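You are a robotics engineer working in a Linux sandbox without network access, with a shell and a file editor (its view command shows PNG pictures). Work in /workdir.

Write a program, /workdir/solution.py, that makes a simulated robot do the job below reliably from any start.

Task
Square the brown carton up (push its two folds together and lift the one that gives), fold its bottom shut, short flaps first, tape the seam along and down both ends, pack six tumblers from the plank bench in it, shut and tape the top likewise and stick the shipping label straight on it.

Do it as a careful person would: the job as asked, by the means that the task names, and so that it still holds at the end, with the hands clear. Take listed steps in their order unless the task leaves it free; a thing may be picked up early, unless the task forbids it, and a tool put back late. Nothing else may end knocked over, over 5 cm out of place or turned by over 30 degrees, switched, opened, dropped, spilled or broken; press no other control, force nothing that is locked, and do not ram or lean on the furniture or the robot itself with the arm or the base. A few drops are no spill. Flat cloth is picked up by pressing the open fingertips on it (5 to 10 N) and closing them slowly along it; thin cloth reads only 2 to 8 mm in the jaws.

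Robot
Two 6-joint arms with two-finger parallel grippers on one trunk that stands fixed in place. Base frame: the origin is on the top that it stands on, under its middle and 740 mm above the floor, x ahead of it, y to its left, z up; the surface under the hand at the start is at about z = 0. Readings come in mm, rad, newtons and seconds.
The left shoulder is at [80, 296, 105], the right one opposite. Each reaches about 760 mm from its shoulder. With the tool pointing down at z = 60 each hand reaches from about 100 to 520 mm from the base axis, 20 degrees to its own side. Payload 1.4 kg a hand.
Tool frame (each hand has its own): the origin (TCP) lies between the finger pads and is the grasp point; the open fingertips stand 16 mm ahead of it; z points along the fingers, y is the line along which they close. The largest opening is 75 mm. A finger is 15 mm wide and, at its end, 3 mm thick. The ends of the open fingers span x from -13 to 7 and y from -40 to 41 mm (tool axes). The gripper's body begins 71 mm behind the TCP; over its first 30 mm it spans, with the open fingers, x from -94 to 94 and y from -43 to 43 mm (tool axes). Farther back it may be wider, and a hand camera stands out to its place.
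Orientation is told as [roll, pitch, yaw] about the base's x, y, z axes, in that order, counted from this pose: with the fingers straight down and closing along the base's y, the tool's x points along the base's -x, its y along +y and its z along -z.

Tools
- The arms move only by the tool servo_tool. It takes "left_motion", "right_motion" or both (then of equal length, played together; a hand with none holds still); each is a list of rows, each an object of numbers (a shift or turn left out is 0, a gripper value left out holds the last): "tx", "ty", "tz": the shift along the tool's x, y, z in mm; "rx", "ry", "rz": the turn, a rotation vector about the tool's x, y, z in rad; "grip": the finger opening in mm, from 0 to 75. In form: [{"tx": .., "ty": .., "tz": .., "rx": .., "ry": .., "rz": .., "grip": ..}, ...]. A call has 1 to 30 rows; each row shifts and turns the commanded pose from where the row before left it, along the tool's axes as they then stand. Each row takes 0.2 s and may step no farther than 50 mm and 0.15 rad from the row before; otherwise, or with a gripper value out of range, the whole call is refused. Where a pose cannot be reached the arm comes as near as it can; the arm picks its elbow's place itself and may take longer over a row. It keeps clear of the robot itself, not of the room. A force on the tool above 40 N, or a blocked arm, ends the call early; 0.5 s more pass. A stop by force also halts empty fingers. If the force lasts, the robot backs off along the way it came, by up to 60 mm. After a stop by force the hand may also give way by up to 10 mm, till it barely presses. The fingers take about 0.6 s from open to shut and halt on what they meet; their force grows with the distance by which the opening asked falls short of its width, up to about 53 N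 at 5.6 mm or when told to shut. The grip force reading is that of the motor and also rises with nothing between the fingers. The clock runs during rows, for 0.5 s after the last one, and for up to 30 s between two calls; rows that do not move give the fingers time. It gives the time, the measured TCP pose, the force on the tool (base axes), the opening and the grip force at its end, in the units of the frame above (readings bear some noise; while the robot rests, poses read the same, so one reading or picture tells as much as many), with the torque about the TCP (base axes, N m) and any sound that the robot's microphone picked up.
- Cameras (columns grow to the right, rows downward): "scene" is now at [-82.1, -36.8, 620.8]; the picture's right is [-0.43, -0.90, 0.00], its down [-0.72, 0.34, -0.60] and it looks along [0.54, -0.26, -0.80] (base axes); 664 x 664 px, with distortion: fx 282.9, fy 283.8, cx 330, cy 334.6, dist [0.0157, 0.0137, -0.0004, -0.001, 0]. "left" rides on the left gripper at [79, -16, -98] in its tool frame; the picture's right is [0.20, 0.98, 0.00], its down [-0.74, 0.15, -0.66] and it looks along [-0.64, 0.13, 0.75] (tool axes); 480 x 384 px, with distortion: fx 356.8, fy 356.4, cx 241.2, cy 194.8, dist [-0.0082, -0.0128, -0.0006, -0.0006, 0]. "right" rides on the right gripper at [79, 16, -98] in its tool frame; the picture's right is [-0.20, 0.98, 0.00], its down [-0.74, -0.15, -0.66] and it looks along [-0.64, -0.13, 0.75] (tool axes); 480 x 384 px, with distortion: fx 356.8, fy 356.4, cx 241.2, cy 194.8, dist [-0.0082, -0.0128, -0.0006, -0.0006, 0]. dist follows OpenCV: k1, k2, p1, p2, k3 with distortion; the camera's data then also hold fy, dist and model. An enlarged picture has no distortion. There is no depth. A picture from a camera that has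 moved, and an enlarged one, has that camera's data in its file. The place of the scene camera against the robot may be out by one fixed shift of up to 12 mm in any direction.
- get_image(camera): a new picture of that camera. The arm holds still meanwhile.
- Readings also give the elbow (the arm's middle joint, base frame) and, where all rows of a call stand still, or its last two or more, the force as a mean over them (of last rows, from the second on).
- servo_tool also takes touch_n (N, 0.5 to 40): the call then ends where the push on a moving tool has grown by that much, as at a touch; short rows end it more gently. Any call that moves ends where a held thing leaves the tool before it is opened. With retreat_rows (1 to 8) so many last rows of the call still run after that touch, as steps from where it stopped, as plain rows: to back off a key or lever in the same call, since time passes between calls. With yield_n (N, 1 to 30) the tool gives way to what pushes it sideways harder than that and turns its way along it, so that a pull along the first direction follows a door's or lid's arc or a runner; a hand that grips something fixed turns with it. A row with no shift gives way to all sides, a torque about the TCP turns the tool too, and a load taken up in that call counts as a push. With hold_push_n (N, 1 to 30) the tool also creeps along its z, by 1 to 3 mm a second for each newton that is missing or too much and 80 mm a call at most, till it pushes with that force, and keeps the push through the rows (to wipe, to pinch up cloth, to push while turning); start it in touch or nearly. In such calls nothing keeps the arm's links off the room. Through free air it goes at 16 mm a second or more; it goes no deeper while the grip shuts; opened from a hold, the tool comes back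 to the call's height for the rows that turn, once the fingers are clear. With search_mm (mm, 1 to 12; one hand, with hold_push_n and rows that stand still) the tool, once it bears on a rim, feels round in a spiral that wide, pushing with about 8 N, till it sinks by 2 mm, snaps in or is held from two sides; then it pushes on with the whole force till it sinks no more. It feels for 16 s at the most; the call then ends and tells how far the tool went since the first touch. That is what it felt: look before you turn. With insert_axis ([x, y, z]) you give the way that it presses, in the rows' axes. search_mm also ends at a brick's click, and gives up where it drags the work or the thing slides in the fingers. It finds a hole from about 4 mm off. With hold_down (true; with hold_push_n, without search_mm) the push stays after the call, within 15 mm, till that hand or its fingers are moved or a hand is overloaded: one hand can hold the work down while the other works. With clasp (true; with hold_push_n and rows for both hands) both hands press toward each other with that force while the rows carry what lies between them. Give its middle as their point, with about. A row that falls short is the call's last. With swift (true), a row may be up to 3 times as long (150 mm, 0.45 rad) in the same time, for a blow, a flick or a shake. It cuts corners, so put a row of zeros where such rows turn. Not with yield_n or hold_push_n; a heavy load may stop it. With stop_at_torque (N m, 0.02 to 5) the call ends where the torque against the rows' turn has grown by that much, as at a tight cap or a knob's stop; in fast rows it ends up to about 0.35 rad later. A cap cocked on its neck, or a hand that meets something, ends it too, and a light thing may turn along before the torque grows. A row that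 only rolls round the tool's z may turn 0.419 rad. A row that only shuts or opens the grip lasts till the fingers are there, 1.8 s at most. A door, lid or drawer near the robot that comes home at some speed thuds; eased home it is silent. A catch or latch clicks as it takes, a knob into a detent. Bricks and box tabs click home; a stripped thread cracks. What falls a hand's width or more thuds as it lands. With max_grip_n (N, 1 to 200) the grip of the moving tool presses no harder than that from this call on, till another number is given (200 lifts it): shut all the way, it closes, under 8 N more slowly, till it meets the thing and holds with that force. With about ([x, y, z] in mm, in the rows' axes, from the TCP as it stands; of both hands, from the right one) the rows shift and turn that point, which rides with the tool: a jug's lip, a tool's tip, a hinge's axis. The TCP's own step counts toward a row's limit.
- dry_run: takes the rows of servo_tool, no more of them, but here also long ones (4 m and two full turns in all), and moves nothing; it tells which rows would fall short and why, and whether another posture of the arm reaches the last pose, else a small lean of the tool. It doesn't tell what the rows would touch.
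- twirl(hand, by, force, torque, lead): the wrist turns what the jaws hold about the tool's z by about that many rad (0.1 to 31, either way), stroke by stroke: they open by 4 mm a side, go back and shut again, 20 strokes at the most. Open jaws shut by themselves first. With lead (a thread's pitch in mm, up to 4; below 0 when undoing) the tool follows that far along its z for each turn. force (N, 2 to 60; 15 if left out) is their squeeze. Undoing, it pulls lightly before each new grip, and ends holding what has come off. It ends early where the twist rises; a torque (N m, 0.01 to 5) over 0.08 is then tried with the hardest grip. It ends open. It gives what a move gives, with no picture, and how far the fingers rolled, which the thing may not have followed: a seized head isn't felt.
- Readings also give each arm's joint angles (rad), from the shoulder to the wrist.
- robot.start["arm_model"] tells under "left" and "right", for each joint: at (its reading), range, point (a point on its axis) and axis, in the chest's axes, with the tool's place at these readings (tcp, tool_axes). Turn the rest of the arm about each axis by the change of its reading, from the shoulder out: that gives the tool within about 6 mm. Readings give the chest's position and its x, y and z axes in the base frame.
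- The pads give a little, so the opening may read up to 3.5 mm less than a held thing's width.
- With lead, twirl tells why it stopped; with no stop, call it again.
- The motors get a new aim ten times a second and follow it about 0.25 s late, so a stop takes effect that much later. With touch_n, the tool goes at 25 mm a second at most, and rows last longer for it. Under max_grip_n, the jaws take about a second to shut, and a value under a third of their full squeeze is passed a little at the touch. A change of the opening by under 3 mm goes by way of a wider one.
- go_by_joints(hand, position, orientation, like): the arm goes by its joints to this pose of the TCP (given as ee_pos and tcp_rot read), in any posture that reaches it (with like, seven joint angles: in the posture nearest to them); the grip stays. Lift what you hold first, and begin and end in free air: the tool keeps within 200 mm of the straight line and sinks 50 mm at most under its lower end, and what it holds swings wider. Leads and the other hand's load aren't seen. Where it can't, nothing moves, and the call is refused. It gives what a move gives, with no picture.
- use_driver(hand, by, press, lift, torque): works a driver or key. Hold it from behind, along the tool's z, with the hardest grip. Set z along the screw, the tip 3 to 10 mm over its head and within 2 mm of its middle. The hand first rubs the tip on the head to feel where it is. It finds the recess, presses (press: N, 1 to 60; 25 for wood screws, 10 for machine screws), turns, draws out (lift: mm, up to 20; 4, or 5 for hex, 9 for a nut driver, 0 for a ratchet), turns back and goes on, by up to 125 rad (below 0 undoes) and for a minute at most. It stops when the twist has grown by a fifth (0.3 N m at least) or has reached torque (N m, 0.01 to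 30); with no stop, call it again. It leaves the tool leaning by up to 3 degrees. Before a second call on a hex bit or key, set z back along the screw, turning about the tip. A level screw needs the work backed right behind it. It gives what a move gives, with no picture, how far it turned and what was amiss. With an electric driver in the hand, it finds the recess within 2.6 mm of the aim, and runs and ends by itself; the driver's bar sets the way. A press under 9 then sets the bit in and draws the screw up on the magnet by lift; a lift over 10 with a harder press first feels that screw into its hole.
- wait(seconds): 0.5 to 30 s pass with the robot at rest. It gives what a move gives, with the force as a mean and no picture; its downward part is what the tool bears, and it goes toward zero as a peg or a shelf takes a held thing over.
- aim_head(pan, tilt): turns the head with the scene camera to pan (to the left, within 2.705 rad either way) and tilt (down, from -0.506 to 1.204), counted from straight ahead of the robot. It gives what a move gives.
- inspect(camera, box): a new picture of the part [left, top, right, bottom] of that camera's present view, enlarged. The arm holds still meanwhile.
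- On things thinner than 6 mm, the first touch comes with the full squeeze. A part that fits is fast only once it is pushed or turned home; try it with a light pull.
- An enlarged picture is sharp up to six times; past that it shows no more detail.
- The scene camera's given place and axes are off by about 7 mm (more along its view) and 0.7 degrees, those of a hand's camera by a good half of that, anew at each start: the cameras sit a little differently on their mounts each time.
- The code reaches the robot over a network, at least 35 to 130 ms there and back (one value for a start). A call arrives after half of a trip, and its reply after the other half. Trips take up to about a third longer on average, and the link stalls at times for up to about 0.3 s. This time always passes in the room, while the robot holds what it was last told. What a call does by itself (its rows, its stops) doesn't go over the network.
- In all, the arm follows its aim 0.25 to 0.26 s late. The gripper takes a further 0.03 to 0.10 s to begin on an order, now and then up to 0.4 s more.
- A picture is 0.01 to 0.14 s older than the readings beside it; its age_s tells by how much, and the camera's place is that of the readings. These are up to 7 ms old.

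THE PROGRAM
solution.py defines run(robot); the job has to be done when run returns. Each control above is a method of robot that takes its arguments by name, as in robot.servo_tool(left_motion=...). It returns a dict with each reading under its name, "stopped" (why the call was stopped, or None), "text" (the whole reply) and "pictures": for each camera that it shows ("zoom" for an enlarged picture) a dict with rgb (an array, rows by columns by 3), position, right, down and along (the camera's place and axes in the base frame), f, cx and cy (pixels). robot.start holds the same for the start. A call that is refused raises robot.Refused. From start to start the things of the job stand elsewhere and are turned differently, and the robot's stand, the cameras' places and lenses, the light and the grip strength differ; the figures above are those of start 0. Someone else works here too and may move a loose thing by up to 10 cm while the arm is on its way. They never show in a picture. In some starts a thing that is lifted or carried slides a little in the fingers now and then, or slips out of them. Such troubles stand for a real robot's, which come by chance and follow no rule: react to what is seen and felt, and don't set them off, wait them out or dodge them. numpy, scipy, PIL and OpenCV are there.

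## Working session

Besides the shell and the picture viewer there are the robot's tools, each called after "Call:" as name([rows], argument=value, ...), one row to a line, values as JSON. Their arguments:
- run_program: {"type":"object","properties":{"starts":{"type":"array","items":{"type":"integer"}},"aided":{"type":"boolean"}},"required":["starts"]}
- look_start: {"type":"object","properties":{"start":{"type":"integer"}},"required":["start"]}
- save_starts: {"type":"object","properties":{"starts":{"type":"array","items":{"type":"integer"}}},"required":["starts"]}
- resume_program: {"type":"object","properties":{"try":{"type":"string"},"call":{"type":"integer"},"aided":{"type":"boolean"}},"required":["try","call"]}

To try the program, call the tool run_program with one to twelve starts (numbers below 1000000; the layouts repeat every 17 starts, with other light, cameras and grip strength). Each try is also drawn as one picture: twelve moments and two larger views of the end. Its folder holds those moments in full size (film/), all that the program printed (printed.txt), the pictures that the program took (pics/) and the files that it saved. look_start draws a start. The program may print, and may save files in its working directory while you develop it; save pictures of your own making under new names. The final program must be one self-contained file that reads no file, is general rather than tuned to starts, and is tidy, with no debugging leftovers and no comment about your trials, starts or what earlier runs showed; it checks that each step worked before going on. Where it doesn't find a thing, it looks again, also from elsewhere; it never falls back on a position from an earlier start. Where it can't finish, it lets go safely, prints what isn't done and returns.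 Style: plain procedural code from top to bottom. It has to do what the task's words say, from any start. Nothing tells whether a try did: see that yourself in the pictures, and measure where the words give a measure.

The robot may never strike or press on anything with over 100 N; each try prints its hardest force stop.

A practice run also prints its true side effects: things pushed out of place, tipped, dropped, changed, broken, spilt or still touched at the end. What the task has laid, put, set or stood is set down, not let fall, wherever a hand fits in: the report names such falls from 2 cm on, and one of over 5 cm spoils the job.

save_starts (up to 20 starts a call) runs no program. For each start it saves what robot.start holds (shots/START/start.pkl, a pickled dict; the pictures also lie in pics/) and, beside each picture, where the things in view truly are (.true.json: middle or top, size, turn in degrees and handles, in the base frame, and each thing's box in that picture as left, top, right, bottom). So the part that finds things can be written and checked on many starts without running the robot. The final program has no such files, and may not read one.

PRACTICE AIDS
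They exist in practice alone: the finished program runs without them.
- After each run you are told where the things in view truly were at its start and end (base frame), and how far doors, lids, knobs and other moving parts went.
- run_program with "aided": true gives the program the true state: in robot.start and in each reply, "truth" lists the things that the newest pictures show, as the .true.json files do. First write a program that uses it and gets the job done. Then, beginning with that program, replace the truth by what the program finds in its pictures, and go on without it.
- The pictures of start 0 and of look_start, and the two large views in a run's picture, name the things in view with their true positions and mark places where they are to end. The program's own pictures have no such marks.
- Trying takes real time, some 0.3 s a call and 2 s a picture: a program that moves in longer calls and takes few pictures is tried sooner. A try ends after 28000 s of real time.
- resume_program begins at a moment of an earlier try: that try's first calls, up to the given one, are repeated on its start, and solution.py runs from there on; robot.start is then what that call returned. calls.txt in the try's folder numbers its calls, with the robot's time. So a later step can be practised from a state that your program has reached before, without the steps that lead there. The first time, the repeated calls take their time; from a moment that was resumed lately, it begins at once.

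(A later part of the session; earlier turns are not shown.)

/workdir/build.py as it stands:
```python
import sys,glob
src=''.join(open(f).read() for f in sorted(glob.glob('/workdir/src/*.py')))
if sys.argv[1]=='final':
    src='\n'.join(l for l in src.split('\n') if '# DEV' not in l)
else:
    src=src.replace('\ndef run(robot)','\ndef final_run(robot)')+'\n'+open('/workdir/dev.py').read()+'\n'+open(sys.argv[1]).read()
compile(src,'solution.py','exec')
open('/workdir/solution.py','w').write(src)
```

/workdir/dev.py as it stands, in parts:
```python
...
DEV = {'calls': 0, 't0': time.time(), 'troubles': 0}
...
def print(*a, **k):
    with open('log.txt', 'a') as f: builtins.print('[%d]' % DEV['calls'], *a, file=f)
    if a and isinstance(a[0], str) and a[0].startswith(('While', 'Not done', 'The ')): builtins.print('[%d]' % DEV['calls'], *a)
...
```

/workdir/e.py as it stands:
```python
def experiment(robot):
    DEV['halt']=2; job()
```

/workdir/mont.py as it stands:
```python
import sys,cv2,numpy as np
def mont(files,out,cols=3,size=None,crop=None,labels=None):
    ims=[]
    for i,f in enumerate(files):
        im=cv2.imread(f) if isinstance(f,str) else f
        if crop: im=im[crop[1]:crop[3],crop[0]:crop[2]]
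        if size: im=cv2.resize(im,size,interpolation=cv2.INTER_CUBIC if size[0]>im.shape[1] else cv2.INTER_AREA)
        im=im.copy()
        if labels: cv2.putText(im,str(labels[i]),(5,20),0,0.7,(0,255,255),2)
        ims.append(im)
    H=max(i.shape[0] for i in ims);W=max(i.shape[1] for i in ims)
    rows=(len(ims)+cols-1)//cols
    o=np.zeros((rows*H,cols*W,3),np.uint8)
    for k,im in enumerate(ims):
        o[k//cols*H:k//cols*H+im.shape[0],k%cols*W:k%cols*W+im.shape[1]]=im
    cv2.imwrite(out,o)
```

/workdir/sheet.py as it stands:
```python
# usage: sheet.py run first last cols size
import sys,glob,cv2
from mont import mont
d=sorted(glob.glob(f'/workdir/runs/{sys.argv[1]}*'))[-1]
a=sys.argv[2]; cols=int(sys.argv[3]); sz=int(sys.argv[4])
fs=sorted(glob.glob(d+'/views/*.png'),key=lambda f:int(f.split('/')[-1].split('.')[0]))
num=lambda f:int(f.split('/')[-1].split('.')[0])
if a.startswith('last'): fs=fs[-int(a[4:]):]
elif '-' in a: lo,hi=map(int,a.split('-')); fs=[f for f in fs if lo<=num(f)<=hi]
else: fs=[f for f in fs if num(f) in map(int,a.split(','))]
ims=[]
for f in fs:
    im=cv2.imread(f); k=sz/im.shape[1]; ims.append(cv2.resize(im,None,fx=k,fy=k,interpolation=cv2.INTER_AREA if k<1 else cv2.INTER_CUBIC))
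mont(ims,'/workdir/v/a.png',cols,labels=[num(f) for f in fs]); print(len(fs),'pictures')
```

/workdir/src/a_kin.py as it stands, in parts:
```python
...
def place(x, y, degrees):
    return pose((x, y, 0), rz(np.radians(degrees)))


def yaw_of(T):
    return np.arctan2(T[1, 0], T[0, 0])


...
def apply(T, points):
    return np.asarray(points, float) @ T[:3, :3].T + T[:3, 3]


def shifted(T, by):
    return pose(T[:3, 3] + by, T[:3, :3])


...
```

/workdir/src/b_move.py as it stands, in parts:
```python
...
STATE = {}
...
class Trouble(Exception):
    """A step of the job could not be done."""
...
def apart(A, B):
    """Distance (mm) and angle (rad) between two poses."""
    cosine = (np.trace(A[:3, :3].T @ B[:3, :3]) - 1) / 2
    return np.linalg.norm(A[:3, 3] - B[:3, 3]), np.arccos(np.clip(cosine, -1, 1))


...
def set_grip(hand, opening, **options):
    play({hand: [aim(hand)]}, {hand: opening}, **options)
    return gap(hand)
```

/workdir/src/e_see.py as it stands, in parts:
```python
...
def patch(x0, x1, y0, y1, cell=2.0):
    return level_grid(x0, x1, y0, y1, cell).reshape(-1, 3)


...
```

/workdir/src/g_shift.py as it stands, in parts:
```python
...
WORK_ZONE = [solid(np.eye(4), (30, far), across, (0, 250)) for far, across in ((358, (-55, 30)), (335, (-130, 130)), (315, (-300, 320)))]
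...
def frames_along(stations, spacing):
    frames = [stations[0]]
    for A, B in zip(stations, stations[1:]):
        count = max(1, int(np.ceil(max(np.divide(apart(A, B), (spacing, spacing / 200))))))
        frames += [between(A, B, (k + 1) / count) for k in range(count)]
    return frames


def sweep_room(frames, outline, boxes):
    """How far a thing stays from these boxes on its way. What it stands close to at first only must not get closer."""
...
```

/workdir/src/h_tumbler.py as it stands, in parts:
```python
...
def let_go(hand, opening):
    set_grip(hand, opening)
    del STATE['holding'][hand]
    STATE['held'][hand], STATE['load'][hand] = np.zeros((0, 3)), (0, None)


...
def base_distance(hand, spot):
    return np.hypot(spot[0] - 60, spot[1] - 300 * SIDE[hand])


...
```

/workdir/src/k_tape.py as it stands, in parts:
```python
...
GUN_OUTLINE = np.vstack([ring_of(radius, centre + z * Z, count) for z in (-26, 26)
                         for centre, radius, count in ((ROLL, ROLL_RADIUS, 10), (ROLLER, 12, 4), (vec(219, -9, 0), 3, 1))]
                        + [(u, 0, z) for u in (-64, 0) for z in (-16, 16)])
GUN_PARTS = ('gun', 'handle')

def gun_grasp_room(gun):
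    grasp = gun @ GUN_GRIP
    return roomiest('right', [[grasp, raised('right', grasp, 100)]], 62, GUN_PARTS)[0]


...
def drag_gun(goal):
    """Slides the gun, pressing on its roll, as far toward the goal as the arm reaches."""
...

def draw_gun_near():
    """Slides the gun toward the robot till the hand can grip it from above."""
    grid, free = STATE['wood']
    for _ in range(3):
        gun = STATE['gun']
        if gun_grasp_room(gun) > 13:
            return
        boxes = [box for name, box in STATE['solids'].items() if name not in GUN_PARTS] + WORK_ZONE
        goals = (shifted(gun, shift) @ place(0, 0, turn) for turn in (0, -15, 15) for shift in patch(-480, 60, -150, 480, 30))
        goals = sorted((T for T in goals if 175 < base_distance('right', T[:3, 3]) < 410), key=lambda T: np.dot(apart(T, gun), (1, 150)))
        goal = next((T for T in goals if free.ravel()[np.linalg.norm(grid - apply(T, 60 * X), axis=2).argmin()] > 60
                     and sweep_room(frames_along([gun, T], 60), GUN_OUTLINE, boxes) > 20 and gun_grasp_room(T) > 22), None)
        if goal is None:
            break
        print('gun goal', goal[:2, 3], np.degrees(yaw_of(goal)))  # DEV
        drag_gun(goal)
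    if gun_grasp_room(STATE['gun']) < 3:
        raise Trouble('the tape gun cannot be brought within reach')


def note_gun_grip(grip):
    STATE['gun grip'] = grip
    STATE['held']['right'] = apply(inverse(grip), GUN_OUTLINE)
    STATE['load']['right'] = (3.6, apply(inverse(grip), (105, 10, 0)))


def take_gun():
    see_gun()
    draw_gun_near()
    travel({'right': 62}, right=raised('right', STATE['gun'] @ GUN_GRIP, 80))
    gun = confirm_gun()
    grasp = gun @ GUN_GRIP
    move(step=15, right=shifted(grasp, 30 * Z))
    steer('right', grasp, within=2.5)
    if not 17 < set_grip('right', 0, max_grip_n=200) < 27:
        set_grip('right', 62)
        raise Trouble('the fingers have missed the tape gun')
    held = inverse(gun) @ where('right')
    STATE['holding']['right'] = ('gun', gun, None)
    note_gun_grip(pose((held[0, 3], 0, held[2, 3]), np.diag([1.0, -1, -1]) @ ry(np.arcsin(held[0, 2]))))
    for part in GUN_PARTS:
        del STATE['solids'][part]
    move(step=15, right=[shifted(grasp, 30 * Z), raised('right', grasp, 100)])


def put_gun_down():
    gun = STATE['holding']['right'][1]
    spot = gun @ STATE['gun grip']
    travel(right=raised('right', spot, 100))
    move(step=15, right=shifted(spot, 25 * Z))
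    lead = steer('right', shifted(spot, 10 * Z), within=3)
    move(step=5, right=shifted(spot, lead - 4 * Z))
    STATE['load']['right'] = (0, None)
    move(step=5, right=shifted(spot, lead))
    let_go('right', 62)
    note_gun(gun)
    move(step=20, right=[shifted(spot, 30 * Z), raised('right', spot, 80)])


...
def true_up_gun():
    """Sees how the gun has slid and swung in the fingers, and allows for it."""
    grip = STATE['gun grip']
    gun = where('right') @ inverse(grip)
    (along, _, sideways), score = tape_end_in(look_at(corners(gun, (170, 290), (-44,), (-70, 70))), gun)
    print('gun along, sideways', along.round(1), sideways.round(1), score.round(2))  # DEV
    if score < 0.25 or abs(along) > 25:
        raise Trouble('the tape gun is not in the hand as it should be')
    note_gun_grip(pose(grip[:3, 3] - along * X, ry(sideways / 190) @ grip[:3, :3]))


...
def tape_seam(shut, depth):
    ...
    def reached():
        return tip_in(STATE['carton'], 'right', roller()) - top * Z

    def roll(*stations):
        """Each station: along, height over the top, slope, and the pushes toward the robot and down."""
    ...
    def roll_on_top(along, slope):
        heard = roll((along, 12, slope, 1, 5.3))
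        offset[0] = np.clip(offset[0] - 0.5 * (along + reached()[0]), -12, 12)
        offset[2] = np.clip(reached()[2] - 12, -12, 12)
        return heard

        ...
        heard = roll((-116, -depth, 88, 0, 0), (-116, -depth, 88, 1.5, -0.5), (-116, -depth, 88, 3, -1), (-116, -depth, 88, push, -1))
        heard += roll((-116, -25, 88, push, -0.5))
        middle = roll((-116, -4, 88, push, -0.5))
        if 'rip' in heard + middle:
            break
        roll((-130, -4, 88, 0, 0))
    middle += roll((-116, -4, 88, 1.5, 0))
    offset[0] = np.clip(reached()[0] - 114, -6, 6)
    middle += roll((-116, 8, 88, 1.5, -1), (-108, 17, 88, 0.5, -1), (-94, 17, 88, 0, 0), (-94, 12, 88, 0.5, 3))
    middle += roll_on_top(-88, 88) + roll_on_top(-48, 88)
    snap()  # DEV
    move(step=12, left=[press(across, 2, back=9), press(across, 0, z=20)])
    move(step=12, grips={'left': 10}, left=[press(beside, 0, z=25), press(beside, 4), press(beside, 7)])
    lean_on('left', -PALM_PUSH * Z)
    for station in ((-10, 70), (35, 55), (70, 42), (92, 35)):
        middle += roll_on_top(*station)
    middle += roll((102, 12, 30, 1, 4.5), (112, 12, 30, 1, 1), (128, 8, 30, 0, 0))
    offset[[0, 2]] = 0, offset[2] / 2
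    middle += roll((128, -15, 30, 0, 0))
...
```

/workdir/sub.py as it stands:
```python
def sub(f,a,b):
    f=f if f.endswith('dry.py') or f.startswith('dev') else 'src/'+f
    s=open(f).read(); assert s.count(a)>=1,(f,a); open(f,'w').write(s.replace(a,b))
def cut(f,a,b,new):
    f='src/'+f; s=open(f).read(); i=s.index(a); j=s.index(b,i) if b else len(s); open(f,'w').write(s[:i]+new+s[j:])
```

```bash
cd /workdir && python3 - <<'E'
from sub import sub, cut
s=open('src/k_tape.py').read()
s=s.replace("GUN_PARTS = ('gun', 'handle')","GUN_PARTS, GUN_OPENING = ('gun', 'handle'), 48")
s=s.replace("100)]], 62, GUN_PARTS)","100)]], GUN_OPENING, GUN_PARTS)").replace("{'right': 62}","{'right': GUN_OPENING}").replace("set_grip('right', 62)","set_grip('right', GUN_OPENING)").replace("let_go('right', 62)","let_go('right', GUN_OPENING)")
open('src/k_tape.py','w').write(s)
cut('k_tape.py',"def draw_gun_near():","def note_gun_grip",'''def draw_gun_near():
    """Slides the gun over the bench till the hand can grip it from above."""
    def on_bench(T):
        grid, free = STATE['wood']
        return apart(T, STATE['homes']['gun'])[0] < 45 or free.ravel()[np.linalg.norm(grid - apply(T, 60 * X), axis=2).argmin()] > 60

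    for _ in range(3):
        gun = STATE['gun']
        if gun_grasp_room(gun) > 17:
            return
        boxes = [box for name, box in STATE['solids'].items() if name not in GUN_PARTS] + WORK_ZONE
        goals = (shifted(gun, shift) @ place(0, 0, turn) for turn in (0, -15, 15) for shift in patch(-480, 60, -150, 480, 30))
        goals = sorted((T for T in goals if 165 < base_distance('right', T[:3, 3]) < 410), key=lambda T: np.dot(apart(T, gun), (1, 150)))
        goal = next((T for T in goals if on_bench(T) and sweep_room(frames_along([gun, T], 60), GUN_OUTLINE, boxes) > 20
                     and gun_grasp_room(T) > 22), None)
        if goal is None:
            break
        print('gun goal', goal[:2, 3], np.degrees(yaw_of(goal)))  # DEV
        drag_gun(goal)
    if gun_grasp_room(STATE['gun']) < 3:
        raise Trouble('the tape gun cannot be brought within reach')


''')
sub('k_tape.py',"abs(along) > 25","abs(along) > 30")
sub('k_tape.py',"""        heard = roll((along, 12, slope, 1, 5.3))
""","""        heard = roll((along, 12, slope, 1, 5.3))
        if along + reached()[0] > 22:
            raise Trouble('the roller is caught')
""")
sub('k_tape.py',"""    middle += roll((-116, 8, 88, 1.5, -1), (-108, 17, 88, 0.5, -1), (-94, 17, 88, 0, 0), (-94, 12, 88, 0.5, 3))
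    middle += roll_on_top(-88, 88) + roll_on_top(-48, 88)
""","""    middle += roll((-116, 8, 88, 1.5, -1))
    for hop in (20, 28, 36):
        middle += roll((-112, hop, 88, 0.5, -1), (-94, hop, 88, 0, 0))
        if reached()[0] < 102:
            break
    middle += roll((-94, 12, 88, 0.5, 3)) + roll_on_top(-88, 88) + roll_on_top(-48, 88)
""")
E
sed -n '/^def patch/,/^def [a-z_]*(/p' src/e_see.py; LAST=tape_bottom ./dd 9 10 1 2 2>&1 | grep -E "####|gun|tape_bottom|TROUBLE"; cat src/h_tumbler.py; ./o 082_start4 318 340
```

```text
def patch(x0, x1, y0, y1, cell=2.0):
    return level_grid(x0, x1, y0, y1, cell).reshape(-1, 3)


def disc(inner, outer, centre=(0, 0, 0)):
##### 9
gun goal [ 105.15 -475.16] 1.2
drag gun 1 18
== tape_bottom cpu 5 sim 132 
##### 10
== tape_bottom cpu 4 sim 120 
##### 1
== tape_bottom cpu 4 sim 120 
##### 2
== tape_bottom cpu 4 sim 118 


# ---------------------------------------------------------------- tumblers

GLASS_GRIP = 49.0
GRASP_TILTS = (0, 0.3, 0.5, 0.7)
ROW_Y = 39.0


def tumbler_grasp(hand, spot, tilt, name):
    """The roomiest pose with that tilt for holding a tumbler at a spot on the bench, and its margin."""
    outward = np.arctan2(spot[1] - 300 * SIDE[hand], spot[0] - 60)
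    grasps = (pose((*spot[:2], GLASS_GRIP), leaning(outward + turn, tilt))
              for turn in np.radians([0, 20, -20, 40, -40, 60, -60, 80, -80, 100, -100]))
    margin, way = roomiest(hand, ([T, raised(hand, T, 65)] for T in grasps if reach_margin(hand, shifted(T, 12 * Z)) > 0.05), 68, [name], ample=14)
    return margin, way and way[0]


def confirm_tumbler(hand, spot):
    """Where the hand's camera sees the tumbler under it. A place that surprises has to show in two pictures."""
    (x, y), expected = spot, spot
    for within in (4, 1.5):
        rims = tumblers_in(look(hand), (x - 15, x + 15, y - 15, y + 15), hidden=5)
        seen = min((rim for score, rim in rims if score > 0.45), default=vec(1e3, 1e3), key=lambda rim: np.hypot(*(rim - spot)))
        print('take', hand, spot.round(), (seen - spot).round(1))  # DEV
        if np.hypot(*(seen - expected)) < within and np.hypot(*(seen - spot)) < 15:
            return seen
        expected = seen
    raise Trouble('a tumbler is not where it was')


def take_tumbler(hand, name, grasp):
    travel({hand: 68}, **{hand: raised(hand, grasp, 65)})
    seen = confirm_tumbler(hand, grasp[:2, 3])
    grasp = pose((*seen, GLASS_GRIP), grasp[:3, :3])
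    move(step=15, **{hand: [raised(hand, grasp, 30), grasp]})
    if not 38 < set_grip(hand, 0, max_grip_n=15) < 54:
        set_grip(hand, 68)
        raise Trouble('the fingers have missed a tumbler')
    forget_tumbler(name)
    held = where(hand)
    STATE['holding'][hand] = (name, grasp, held[2, 3])
    STATE['held'][hand] = apply(inverse(held), np.vstack([ring_of(GLASS_RADIUS, (*held[:2, 3], z), 6) for z in (0, 58)]))
    move(step=20, **{hand: [raised(hand, grasp, 30), raised(hand, grasp, 65)]})


def let_go(hand, opening):
    set_grip(hand, opening)
    del STATE['holding'][hand]
    STATE['held'][hand], STATE['load'][hand] = np.zeros((0, 3)), (0, None)


def put_tumbler(hand, spot):
    name, _, height = STATE['holding'][hand]
    spot = shifted(spot, (height - spot[2, 3]) * Z)
    travel(**{hand: raised(hand, spot, 65)})
    move(step=15, **{hand: [raised(hand, spot, 30), raised(hand, spot, 8), shifted(spot, -3 * Z)]})
    here = where(hand)
    let_go(hand, 68)
    note_tumbler(name, here[:3, 3])
    move(step=20, **{hand: [raised(hand, spot, 30), raised(hand, spot, 65)]})


def base_distance(hand, spot):
    return np.hypot(spot[0] - 60, spot[1] - 300 * SIDE[hand])


def free_spots(name, zones):
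    """Places on the bench where a tumbler would stand clear of the zones and of everything else."""
    grid, free = (a[::4, ::4] for a in STATE['wood'])
    spots = grid[(free > 40) & (grid[..., 0] > 100) & (grid[..., 0] < 560) & (np.abs(grid[..., 1]) < 520)]
    for margin, box in [(35, zone) for zone in zones] + [(58, box) for n, box in STATE['solids'].items() if n != name]:
        spots = spots[solid_distance(spots + 10 * Z, box) > margin]
    return spots


def relocate(name, spots, takers=()):
    """Moves a tumbler to the first of these spots that a hand can set it down on, and from which these takers can
    grip it upright. Tells whether there was one."""
    for needed in (10, 3):
        grasps = [(h, tilt, *tumbler_grasp(h, STATE['tumblers'][name], tilt, name)) for tilt in GRASP_TILTS for h in SIDE]
        grasps = [grasp for grasp in grasps if grasp[2] > needed]
        for spot in spots if grasps else ():
            for hand, tilt, _, grasp in grasps:
                margin, there = tumbler_grasp(hand, spot, tilt, name)
                if margin > needed and all(tumbler_grasp(h, spot, 0, name)[0] > needed for h in takers):
                    print('relocate', hand, tilt, spot[:2])  # DEV
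                    park(OTHER[hand])
                    take_tumbler(hand, name, grasp)
                    put_tumbler(hand, there)
                    return True
    return False


def clear_tumblers(zones):
    """Sets the tumblers that stand in these zones aside, if possible where the hands that will pack them reach well."""
    def blocking():
        return [n for n, spot in STATE['tumblers'].items() if min(solid_distance(spot + 10 * Z, zone) for zone in zones) < 30]

    def best_spots(name):
        aside = [spot for n, spot in STATE['tumblers'].items() if n not in blocking()]
        short = [h for h in ('right', 'left') if sum(base_distance(h, spot) < 440 for spot in aside) < 3] or ['left']
        return sorted(free_spots(name, zones), key=lambda spot: np.linalg.norm(spot - STATE['tumblers'][name]) + 3 * min(
            max(0, base_distance(h, spot) - 435) + 30 * k for k, h in enumerate(short)))

    while blocking():
        if not any(relocate(name, best_spots(name)) for name in sorted(blocking(), key=lambda n: -STATE['tumblers'][n][0])):
            raise Trouble('a tumbler cannot be moved out of the way')
    park('left', 'right')


def well_path(hand, x, y, heights):
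    """Poses above one another in the open carton, tilted only as far as the wrist needs at each height."""
    path = []
    for z in heights:
        poses = [STATE['carton'] @ pose((x, y, z), leaning(-SIDE[hand] * np.pi / 2, tilt)) for tilt in np.arange(0, 0.9, 0.04)]
        path.append(next((T for T in poses if reach_margin(hand, T) > 0.05), poses[0]))
    return path


def shove_tumbler(hand, end):
    """With shut fingers, pushes the last tumbler of the hand's row into the corner at that end."""
    y = ROW_Y * SIDE[hand]
    set_grip(hand, 0, max_grip_n=200)
    move(step=15, **{hand: well_path(hand, 0, y, (120, 56))})
    steer(hand, well_path(hand, 46 * end, y, (56,))[0], within=3, step=6, axes=(1, 1, 0))
    print('   shoved', tip_in(STATE['carton'], hand).round())  # DEV
    move(step=20, **{hand: well_path(hand, 25 * end, y, (70, 120, 155, 185, 215, 245))})


def pack_tumbler(hand):
    """Sets the held tumbler down in the hand's own row: the first two go into its corners, the third between them."""
    end = (1, -1, 0)[STATE['packed'].count(hand)]
    seat = (9 if end else 5) + STATE['holding'][hand][2]
    path = well_path(hand, 38 * end, ROW_Y * SIDE[hand], (245, 215, 185, 155, 120, seat + 10, seat - 3))
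    confirm_carton()
    travel(**{hand: path[0]})
    move(step=15, **{hand: path[1:]})
    above = where(hand)[2, 3] - seat
    print('   packed', hand, tip_in(STATE['carton'], hand, (0, 0, 0)).round(), round(above), gap(hand))  # DEV
    if above > 14:
        move(step=15, **{hand: path[4::-1]})
        raise Trouble('a tumbler does not go down to the floor of the carton')
    let_go(hand, 58)
    STATE['packed'].append(hand)
    move(step=15, **{hand: path[4]})
    if end:
        shove_tumbler(hand, end)
    else:
        move(step=20, **{hand: path[3::-1]})


def pack_next():
    """Packs one tumbler, or else moves one to where a hand whose row isn't full can grip it upright."""
    hands = [h for h in ('right', 'left') if STATE['packed'].count(h) < 3]
    options = [(base_distance(OTHER[h], spot), h, name, *tumbler_grasp(h, spot, 0, name))
               for h in hands for name, spot in STATE['tumblers'].items()]
    options = [option for option in options if option[3] > 5]
    if options:
        _, hand, name, _, grasp = max(options, key=lambda option: option[0])
        park(OTHER[hand])
        take_tumbler(hand, name, grasp)
        pack_tumbler(hand)
        park(hand)
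        see_carton()
    elif not any(relocate(name, sorted(free_spots(name, []), key=lambda s: np.linalg.norm(s - spot)
                                       + 5 * max(0, base_distance(hands[0], s) - 430)), hands[:1])
                 for name, spot in list(STATE['tumblers'].items())):
        raise Trouble('no hand can get at a tumbler')
/workdir/runs/082_start4
[318] carton [189 -38] 9.1 [0.82 0.92 2.5 ]
[318] C=([176,31,48.0],10,90) Ft=1 I=([188,-40,8.0],10) Kt=1 Lt=1 Rt=0
[320] take left [460 120] [-2.7 -2.6]
[323] While packing the tumblers: the fingers have missed a tumbler
[323] ['pack', 'pack_next', 'take_tumbler']
[323] MARK trouble1 clock 639.7 real 683 cpu 75
[325] C=([176,31,48.0],10,90) Ft=1 I=([188,-40,8.0],10) Rt=0
[331] carton [189 -38] 9.3 [0.86 0.91 2.5 ]
[331] C=([176,31,48.0],10,90) Ft=1 I=([188,-40,8.0],10) Kt=1 Lt=1 Rt=0
[335] tumblers [[421.0, -140.0], [404.0, -39.0], [361.0, 160.0], [380.0, 62.0], [400.0, 120.0]]
```

```bash
cd /workdir && python3 build.py e.py
```

```text
(no output)
```

Call:
run_program(starts=[1,9,3,10], aided=true)

```text
start 1: the program ran to its end; ended at 936 s after 533 calls; force stops 0; side effects: none; picture: runs/083_start1/film.png
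truly, at the start (base frame, mm): tumbler middle [195.0, 112.0, 29.0], turned -94.0 degrees; brown carton inside top [70.0, -47.0, 74.0], turned -88.0 degrees; tumbler middle [309.0, 158.0, 29.0], turned -108.0 degrees; tumbler middle [353.0, -70.0, 29.0], turned 85.0 degrees; tumbler middle [124.0, 98.0, 29.0], turned -89.0 degrees; tumbler middle [308.0, 283.0, 29.0], turned -96.0 degrees; tumbler middle [228.0, 220.0, 29.0], turned -58.0 degrees; shipping label middle [432.0, 66.0, 75.0], turned -114.0 degrees; red tape gun middle [258.0, -422.0, 29.0], turned 5.0 degrees; carton leaflet middle [606.0, -262.0, 133.0], turned -86.0 degrees; brown carton back top flap middle [196.0, -183.0, 11.0], turned to 0.0 degrees (shut 90.0, open 0.0); label feeder middle [462.0, 52.0, 38.0], turned -114.0 degrees; brown carton back wall middle [115.0, -186.0, 11.0], turned to 178.0 degrees (shut 90.0, open 0.0); brown carton front top flap middle [191.0, -43.0, 2.0], turned to 0.0 degrees (shut 90.0, open 0.0); brown carton left top flap middle [186.0, -13.0, 8.0], turned to 0.0 degrees (shut 90.0, open 0.0); brown carton back bottom flap middle [33.0, -189.0, 11.0], turned to 0.0 degrees (shut 90.0, open 0.0)
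truly, at the end (base frame, mm): brown carton middle [182.0, 24.0, 47.0], turned 25.0 degrees; tumbler middle [223.0, -76.0, 33.0], turned 162.0 degrees; tumbler middle [200.0, -8.0, 33.0], turned -142.0 degrees; tumbler middle [265.0, 25.0, 36.0], turned -161.0 degrees; tumbler middle [293.0, -47.0, 36.0], turned -67.0 degrees; shipping label middle [432.0, 66.0, 75.0], turned -114.0 degrees; brown carton back top flap middle [232.0, -84.0, 119.0], turned to 44.3 degrees (shut 90.0, open 0.0); brown carton front top flap middle [182.0, 25.0, 129.0], turned to -1.4 degrees (shut 90.0, open 0.0); brown carton left top flap middle [152.0, -69.0, 92.0], turned to 86.0 degrees (shut 90.0, open 0.0)
truly, parts that move: brown carton back top flap turns from 90 (shut) to 0 (open) degrees: 0 at the start, -1.4 to 77.9 on the way, 44.3 at the end; brown carton back wall turns from 90 (shut) to 0 (open) degrees: 178 at the start, 45 to 178 on the way, 90.2 at the end; brown carton front top flap turns from 90 (shut) to 0 (open) degrees: 0 at the start, -7.7 to 7.6 on the way, -1.4 at the end; brown carton left top flap turns from 90 (shut) to 0 (open) degrees: 0 at the start, 0 to 112.4 on the way, 86 at the end; brown carton back bottom flap turns from 90 (shut) to 0 (open) degrees: 0 at the start, -0.5 to 90.3 on the way, 90 at the end; brown carton left wall turns from 90 (shut) to 0 (open) degrees: 2 at the start, 2 to 135 on the way, 89.8 at the end; brown carton left bottom flap turns from 90 (shut) to 0 (open) degrees: 0 at the start, 0 to 152.7 on the way, 89.7 at the end; brown carton front bottom flap turns from 90 (shut) to 0 (open) degrees: 0 at the start, 0 to 90.4 on the way, 90 at the end
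[468] While folding the long top flaps: a move ended early: stopped in row 2 (left hand): the arm was blocked (hand on something outside); the commanded pose is now the measured one
[531] While folding the long top flaps: the carton is not to be seen in the shape that it should have
halted
calls 533 clock 908 real 1115

start 9: the program ran to its end; ended at 1138 s after 617 calls; force stops 0; side effects: none; picture: runs/083_start9/film.png
truly, at the start (base frame, mm): tumbler middle [189.0, 83.0, 29.0], turned -100.0 degrees; brown carton inside top [94.0, -78.0, 74.0], turned -91.0 degrees; tumbler middle [343.0, -130.0, 29.0], turned -110.0 degrees; tumbler middle [199.0, 161.0, 29.0], turned -60.0 degrees; tumbler middle [369.0, 267.0, 29.0], turned -89.0 degrees; tumbler middle [278.0, 168.0, 29.0], turned -63.0 degrees; tumbler middle [208.0, 301.0, 29.0], turned -79.0 degrees; shipping label middle [312.0, 22.0, 75.0], turned -81.0 degrees; carton leaflet middle [588.0, -196.0, 133.0], turned -88.0 degrees; brown carton back top flap middle [213.0, -220.0, 11.0], turned to 0.0 degrees (shut 90.0, open 0.0); red tape gun middle [194.0, -430.0, 29.0], turned 0.0 degrees; label feeder middle [344.0, 26.0, 38.0], turned -81.0 degrees; brown carton back wall middle [132.0, -219.0, 11.0], turned to 178.0 degrees (shut 90.0, open 0.0); brown carton front top flap middle [215.0, -80.0, 2.0], turned to 0.0 degrees (shut 90.0, open 0.0); brown carton left top flap middle [212.0, -50.0, 8.0], turned to 0.0 degrees (shut 90.0, open 0.0); brown carton back bottom flap middle [51.0, -218.0, 11.0], turned to 0.0 degrees (shut 90.0, open 0.0)
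truly, at the end (base frame, mm): brown carton middle [174.0, 36.0, 47.0], turned 11.0 degrees; tumbler middle [184.0, 1.0, 33.0], turned -162.0 degrees; shipping label middle [192.0, -63.0, 95.0], turned -81.0 degrees; brown carton back top flap middle [199.0, -70.0, 93.0], turned to 89.9 degrees (shut 90.0, open 0.0)
truly, parts that move: brown carton back top flap turns from 90 (shut) to 0 (open) degrees: 0 at the start, 0 to 90.3 on the way, 89.9 at the end; brown carton back wall turns from 90 (shut) to 0 (open) degrees: 178 at the start, 45 to 178 on the way, 92 at the end; brown carton front top flap turns from 90 (shut) to 0 (open) degrees: 0 at the start, 0 to 90.3 on the way, 90 at the end; brown carton left top flap turns from 90 (shut) to 0 (open) degrees: 0 at the start, 0 to 112.6 on the way, 89.7 at the end; brown carton back bottom flap turns from 90 (shut) to 0 (open) degrees: 0 at the start, 0 to 90.4 on the way, 90 at the end; brown carton left wall turns from 90 (shut) to 0 (open) degrees: 2 at the start, 2 to 135 on the way, 88 at the end; brown carton left bottom flap turns from 90 (shut) to 0 (open) degrees: 0 at the start, 0 to 152.8 on the way, 89.7 at the end; brown carton front bottom flap turns from 90 (shut) to 0 (open) degrees: 0 at the start, 0 to 90.4 on the way, 90 at the end
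[384] While packing the tumblers: the fingers have missed a tumbler
calls 617 clock 1138 real 1319

start 3: the program ran to its end; ended at 1131 s after 610 calls; force stops 0; side effects: none; picture: runs/083_start3/film.png
truly, at the start (base frame, mm): brown carton middle [272.0, -392.0, 2.0], turned -45.0 degrees; tumbler middle [346.0, -245.0, 29.0], turned 52.0 degrees; tumbler middle [414.0, -317.0, 29.0], turned -146.0 degrees; tumbler middle [168.0, -18.0, 29.0], turned -45.0 degrees; tumbler middle [226.0, -190.0, 29.0], turned -45.0 degrees; tumbler middle [111.0, -76.0, 29.0], turned -45.0 degrees; tumbler middle [283.0, -133.0, 29.0], turned -45.0 degrees; shipping label middle [398.0, -196.0, 75.0], turned -45.0 degrees; brown carton front top flap middle [330.0, -335.0, 2.0], turned to 0.0 degrees (shut 90.0, open 0.0); brown carton left top flap middle [306.0, -316.0, 8.0], turned to 0.0 degrees (shut 90.0, open 0.0); label feeder middle [421.0, -173.0, 38.0], turned -45.0 degrees; brown carton back top flap middle [429.0, -434.0, 11.0], turned to 0.0 degrees (shut 90.0, open 0.0); brown carton left wall middle [251.0, -371.0, 8.0], turned to 2.0 degrees (shut 90.0, open 0.0); brown carton back wall middle [371.0, -491.0, 11.0], turned to 178.0 degrees (shut 90.0, open 0.0); brown carton left bottom flap middle [196.0, -426.0, 8.0], turned to 0.0 degrees (shut 90.0, open 0.0); brown carton front bottom flap middle [215.0, -450.0, 2.0], turned to 0.0 degrees (shut 90.0, open 0.0)
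truly, at the end (base frame, mm): brown carton middle [173.0, 30.0, 47.0], turned 11.0 degrees; tumbler middle [196.0, -77.0, 33.0], turned 81.0 degrees; tumbler middle [182.0, -7.0, 33.0], turned -44.0 degrees; shipping label middle [195.0, -66.0, 95.0], turned -80.0 degrees; brown carton back top flap middle [197.0, -75.0, 93.0], turned to 90.0 degrees (shut 90.0, open 0.0)
truly, parts that move: brown carton front top flap turns from 90 (shut) to 0 (open) degrees: 0 at the start, 0 to 90.3 on the way, 90.1 at the end; brown carton left top flap turns from 90 (shut) to 0 (open) degrees: 0 at the start, 0 to 113.2 on the way, 89.8 at the end; brown carton back top flap turns from 90 (shut) to 0 (open) degrees: 0 at the start, 0 to 90.3 on the way, 90 at the end; brown carton left wall turns from 90 (shut) to 0 (open) degrees: 2 at the start, 2 to 135 on the way, 88.6 at the end; brown carton back wall turns from 90 (shut) to 0 (open) degrees: 178 at the start, 45 to 178 on the way, 91.4 at the end; brown carton left bottom flap turns from 90 (shut) to 0 (open) degrees: 0 at the start, 0 to 153.3 on the way, 89.7 at the end; brown carton front bottom flap turns from 90 (shut) to 0 (open) degrees: 0 at the start, -1.5 to 90.4 on the way, 90 at the end; brown carton back bottom flap turns from 90 (shut) to 0 (open) degrees: 0 at the start, -1.5 to 90.4 on the way, 90 at the end
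[553] While sticking the label on: the label has been moved
calls 610 clock 1131 real 1307

start 10: the program ran to its end; ended at 352 s after 238 calls; force stops 0; side effects: none; picture: runs/083_start10/film.png
truly, at the start (base frame, mm): tumbler middle [333.0, 63.0, 29.0], turned -112.0 degrees; brown carton inside top [109.0, -148.0, 74.0], turned -82.0 degrees; tumbler middle [193.0, 18.0, 29.0], turned -90.0 degrees; tumbler middle [302.0, -44.0, 29.0], turned -83.0 degrees; tumbler middle [275.0, 144.0, 29.0], turned -120.0 degrees; tumbler middle [163.0, 197.0, 29.0], turned -97.0 degrees; tumbler middle [152.0, 91.0, 29.0], turned -106.0 degrees; shipping label middle [297.0, -167.0, 75.0], turned -84.0 degrees; label feeder middle [330.0, -163.0, 38.0], turned -84.0 degrees; brown carton back top flap middle [248.0, -269.0, 11.0], turned to 0.0 degrees (shut 90.0, open 0.0); carton leaflet middle [616.0, -335.0, 133.0], turned -90.0 degrees; brown carton back wall middle [168.0, -280.0, 11.0], turned to 178.0 degrees (shut 90.0, open 0.0); brown carton front top flap middle [228.0, -130.0, 2.0], turned to 0.0 degrees (shut 90.0, open 0.0); red tape gun middle [219.0, -500.0, 29.0], turned -8.0 degrees; brown carton left top flap middle [220.0, -101.0, 8.0], turned to 0.0 degrees (shut 90.0, open 0.0); brown carton back bottom flap middle [87.0, -292.0, 11.0], turned to 0.0 degrees (shut 90.0, open 0.0)
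truly, at the end (base frame, mm): brown carton middle [196.0, 56.0, 2.0], turned -84.0 degrees; tumbler middle [383.0, 138.0, 29.0], turned -98.0 degrees; brown carton inside top [157.0, 52.0, 74.0], turned -84.0 degrees; tumbler middle [465.0, 101.0, 29.0], turned 6.0 degrees; tumbler middle [363.0, 219.0, 29.0], turned -79.0 degrees; tumbler middle [464.0, 200.0, 29.0], turned -40.0 degrees; tumbler middle [422.0, -402.0, 29.0], turned 168.0 degrees; tumbler middle [519.0, -62.0, 29.0], turned -155.0 degrees; shipping label middle [391.0, -173.0, 75.0], turned -85.0 degrees; brown carton back top flap middle [278.0, 60.0, 145.0], turned to 0.0 degrees (shut 90.0, open 0.0); brown carton back wall middle [197.0, 52.0, 145.0], turned to 92.0 degrees (shut 90.0, open 0.0); brown carton left top flap middle [263.0, 164.0, 74.0], turned to 0.0 degrees (shut 90.0, open 0.0); brown carton left wall middle [186.0, 155.0, 74.0], turned to 88.0 degrees (shut 90.0, open 0.0); brown carton back bottom flap middle [116.0, 43.0, 145.0], turned to 0.0 degrees (shut 90.0, open 0.0)
truly, parts that move: brown carton back top flap turns from 90 (shut) to 0 (open) degrees: 0 at the start, 0 to 0 on the way, 0 at the end; brown carton back wall turns from 90 (shut) to 0 (open) degrees: 178 at the start, 45 to 178 on the way, 92 at the end; brown carton front top flap turns from 90 (shut) to 0 (open) degrees: 0 at the start, 0 to 0.2 on the way, 0.2 at the end; brown carton left top flap turns from 90 (shut) to 0 (open) degrees: 0 at the start, 0 to 0 on the way, 0 at the end; brown carton back bottom flap turns from 90 (shut) to 0 (open) degrees: 0 at the start, 0 to 0 on the way, 0 at the end; brown carton left wall turns from 90 (shut) to 0 (open) degrees: 2 at the start, 2 to 135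 on the way, 88 at the end; brown carton left bottom flap turns from 90 (shut) to 0 (open) degrees: 0 at the start, 0 to 11.3 on the way, 1.3 at the end; brown carton front bottom flap turns from 90 (shut) to 0 (open) degrees: 0 at the start, 0 to 0.1 on the way, 0.1 at the end
[184] While standing it bottom up: the carton cannot be brought to its place
[236] While standing it bottom up: the carton cannot be brought to its place
halted
calls 238 clock 350 real 464
```

```bash
cd /workdir && HIDE='^\[[0-9]+\] +(flap [0-9]|tight)' ./o 083_start1 440 535; HIDE='^\[[0-9]+\] +(flap [0-9]|tight)' ./o 083_start10 140 238
```

```text
/workdir/runs/083_start10
/workdir/runs/083_start10
[147] MARK make_room clock 237.8 real 291 cpu 38
[147] route 21.993 7
[147] drag 194 8 margin 18
[149] confirm 0.91 0.91 0
[151] drag -3.0 [10 6 -3]
[152] drag -3.0 [8 0 -3]
[155] carton [203 -28] -83.1 [0.94 0.94 0 ]
[155] C=([197,43,2.0],-83,0) I=([157,39,74.0],-83)
[155] route 21.997 3
[155] drag 13 7 margin 18
[157] confirm 0.96 0.96 0
[159] drag -2.0 [-2 4 -3]
[162] carton [198 -23] -85.1 [0.94 0.94 0 ]
[162] C=([194,49,2.0],-85,0) I=([154,45,74.0],-85)
[164] confirm 0.94 0.93 1
[174] fold 8.2 340 [0.4 1.1]
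[176] span -25 [41 94]
[177] at 100 [165 134]
[180] at 135 [227 96]
[184] carton [196 53] -84.2 [0.91 0.32 0.91 0 ]
[184] C=([196,56,2.0],-84,0) I=([157,52,74.0],-84) Kb=0 Kt=0 Lt=0
[184] MARK square_up clock 318.1 real 377 cpu 42
[184] carry 58 6 margin -13
[184] While standing it bottom up: the carton cannot be brought to its place
[184] ['stand_bottom_up', 'tip_over', 'bring_carton']
[184] MARK trouble1 clock 318.1 real 378 cpu 42
[186] C=([196,56,2.0],-84,0) I=([157,52,74.0],-84) Kb=0 Kt=0 Lt=0
[190] carton [196 52] -84.7 [0.92 0.92 0 ]
[190] C=([196,56,2.0],-84,0) I=([157,52,74.0],-84) Kb=0 Kt=0 Lt=0
[234] tumblers [[419.0, -401.0], [517.0, -61.0], [464.0, 103.0], [363.0, 222.0], [463.0, 202.0], [343.0, -125.0]]
[236] carry 57 5 margin -11
[236] While standing it bottom up: the carton cannot be brought to its place
[236] ['stand_bottom_up', 'tip_over', 'bring_carton']
[236] MARK trouble2 clock 349.9 real 461 cpu 57
[238] C=([196,56,2.0],-84,0) I=([157,52,74.0],-84) Kb=0 Kt=0 Lt=0
[238] MARK end clock 349.9 real 464 cpu 57
```

```bash
cd /workdir && ./o 083_start9 378 400; ./o 083_start3 545 612 | grep -v "C=(" ; grep -h -E "gun along|label \[" runs/083*/log.txt
```

```text
/workdir/runs/083_start9
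[379] carton [192 -38] 9.5 [0.83 0.85 0 ]
[379] C=([174,31,47.0],10,90) Ft=1 I=([186,-40,8.0],10) Kt=1 Rt=0
[381] take right [402 -279] [-1.2 1.2]
[384] While packing the tumblers: the fingers have missed a tumbler
[384] ['pack', 'pack_next', 'take_tumbler']
[384] MARK trouble1 clock 733.5 real 864 cpu 84
[386] C=([174,31,47.0],10,90) I=([186,-40,8.0],10) Kt=1 Rt=0
[391] carton [190 -39] 9.5 [0.86 0.84 0 ]
[391] C=([174,31,47.0],10,90) Ft=1 I=([186,-40,8.0],10) Kt=1 Rt=0
[395] tumblers [[359.0, -202.0], [414.0, -375.0]]
[400] tumblers [[414.0, -375.0], [359.0, -202.0]]
/workdir/runs/083_start3
[547] gun [489.45 -686.19] 45.88943430145344 0.8490566037735849
[549] gun [489.36 -686.1 ] 45.8124967437511 0.8679245283018868
[549] gun from home 6.846853559502662 0.42895657357326444
[549] MARK return_gun clock 1042.3 real 1219 cpu 116
[551] label plan 11 [189.93 -41.89] 11 left -75.0 1
[553] confirm label False
[553] While sticking the label on: the label has been moved
[553] ['stick_label', 'lay_label', 'confirm_label']
[553] MARK trouble1 clock 1051.0 real 1227 cpu 117
[560] carton [189 -42] 10.9 [0.85 0.86 0 ]
[564] label plan 11 [189.46 -41.89] 11 left -75.0 1
[566] confirm label (np.float64(0.25765627250090206), np.float64(0.0038045704730744184))
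[591] carton [187 -41] 11.5 [0.87 0.88 0 ]
[610] carton [187 -41] 11.6 [0.88 0.88 0 ]
[610] label [0.75 -26.84] -1.1823195369359325 [100.22 76 ]
[610] MARK stick_label clock 1130.9 real 1307 cpu 124
[610] MARK return_feeder clock 1130.9 real 1307 cpu 124
[610] MARK end clock 1130.9 real 1307 cpu 124
[224] gun along, sideways 1.8 -0.8 0.48
[235] gun along, sideways -1.1 -3.2 0.42
[497] gun along, sideways 0.2 -2.9 0.48
[610] label [  0.75 -26.84] -1.1823195369359325 [100.22  76.  ]
[240] gun along, sideways -1.5 -4.0 0.49
[523] gun along, sideways -1.9 -4.7 0.47
[612] label [ -4.84 -28.66] -1.990851898772374 [99. 75.]
```

```bash
cd /workdir && sed -i 's#^d=.*#d=/workdir/runs/$1; [ -d $d ] || d=$(ls -d /workdir/runs/$1* | tail -1); echo $d#' o && HIDE='^\[[0-9]+\] +(flap [0-9]|tight)' ./o 083_start1 425 535; python3 sheet.py 083_start1 445-472 4 420
```

```text
/workdir/runs/083_start1
[425] carton [220 -30] 11.1 [0.61 0.6 0.6 0 ]
[425] C=([177,35,47.0],10,90) Ft=1 I=([189,-36,8.0],10) Kt=1 Lt=66 Rt=67
[425] flaps [59, 80, 0, 0]
[425] MARK fold_top_short_flaps clock 770.1 real 902 cpu 87
[433] C=([177,35,47.0],10,90) Ft=1 I=([189,-36,8.0],10) Kt=1 Lt=102 Rt=72
[442] C=([176,35,47.0],10,90) Ft=1 I=([189,-36,8.0],10) Lt=66 Rt=99
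[442] long flap right 25
[446] C=([177,43,47.0],8,90) Ft=1 I=([187,-28,8.0],8) Kt=13 Lt=66 Rt=100
[449] C=([181,67,47.0],5,90) Ft=1 I=([187,-4,8.0],5) Kt=13 Lt=67 Rt=99
[451] C=([175,75,47.0],9,90) Ft=1 I=([186,4,8.0],9) Kt=1 Lt=66 Rt=87
[457] C=([174,78,47.0],10,90) Ft=1 I=([186,7,8.0],10) Kt=1 Rt=86
[457] long flap left 25
[461] C=([174,78,47.0],10,90) Ft=1 I=([186,8,8.0],10) Kt=1 Lt=66 Rt=85
[464] C=([174,78,47.0],10,90) Ft=1 I=([186,8,8.0],10) Kt=1 Lt=66 Rt=85
[468] STOP ['stopped in row 2 (left hand): the arm was blocked (hand on something outside); the commanded pose is now the measured one']
[468] While folding the long top flaps: a move ended early: stopped in row 2 (left hand): the arm was blocked (hand on something outside); the commanded pose is now the measured one
[468] ['fold_top', 'fold_top_long_flaps', 'bear_down', 'steer', 'move', 'play']
[468] MARK trouble1 clock 825.1 real 968 cpu 92
[470] C=([177,72,47.0],12,90) Ft=4 Kt=1 Lt=66 Rt=67
[478] carton [191 7] 14.4 [0.82 0.82 0 ]
[478] C=([175,77,47.0],14,90) Ft=1 Kt=1 Rt=67
[481] STOP ["right hand out of reach, approached as far as the arm can: row 17 (row 17: the arm would meet the robot's body; short by 9.0 mm and 0.035 rad)"]
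[483] the right arm keeps its aim: it found no way there; nothing moved
[490] C=([175,77,47.0],14,90) Ft=1 I=([192,7,8.0],14) Kt=1 Lt=111 Rt=85
[497] C=([175,77,47.0],14,90) Ft=1 Kt=1 Lt=97 Rt=94
[497] long flap right 25
[503] C=([171,52,47.0],25,90) Ft=-8 Kt=9 Lt=92 Rt=91
[506] C=([171,52,47.0],25,90) Ft=-8 Kt=26 Lt=92 Rt=90
[508] C=([171,52,48.0],25,90) Ft=-2 Kt=26 Lt=83 Rt=83
[512] C=([181,30,47.0],27,90) Ft=-1 Kt=78 Lt=89 Rt=89
[512] long flap left 25
[516] C=([181,30,47.0],27,90) Ft=-1 Kt=78 Lt=89 Rt=89
[519] C=([181,30,47.0],27,90) Ft=-1 Kt=78 Lt=89 Rt=89
[525] C=([181,30,47.0],27,90) Ft=-1 Kt=78 Lt=89 Rt=89
[528] C=([182,24,47.0],25,90) Ft=-1 Kt=44 Lt=86 Rt=86
[530] carton [227 -25] 17.5 [0.33 0.35 0.37 -2.5 ]
[530] C=([182,24,47.0],25,90) Ft=-1 Kt=44 Lt=86
[531] carton [210 -41] 24.8 [0.23 0.25 0.24 0.21 0.51 0 ]
[531] C=([182,24,47.0],25,90) Ft=-1 Kt=44 Lt=86
[531] While folding the long top flaps: the carton is not to be seen in the shape that it should have
[531] ['fold_top', 'see_carton']
[531] MARK trouble2 clock 908.1 real 1101 cpu 128
[533] C=([182,24,47.0],25,90) Ft=-1 Kt=44 Lt=86
[533] MARK end clock 908.1 real 1115 cpu 128Traceback (most recent call last):
  File "/workdir/sheet.py", line 14, in <module>
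    mont(ims,'/workdir/v/a.png',cols,labels=[num(f) for f in fs]); print(len(fs),'pictures')
    ~~~~^^^^^^^^^^^^^^^^^^^^^^^^^^^^^^^^^^^^^^^^^^^^^^^^^^^^^^^^^
  File "/workdir/mont.py", line 11, in mont
    H=max(i.shape[0] for i in ims);W=max(i.shape[1] for i in ims)
ValueError: max() iterable argument is empty
```

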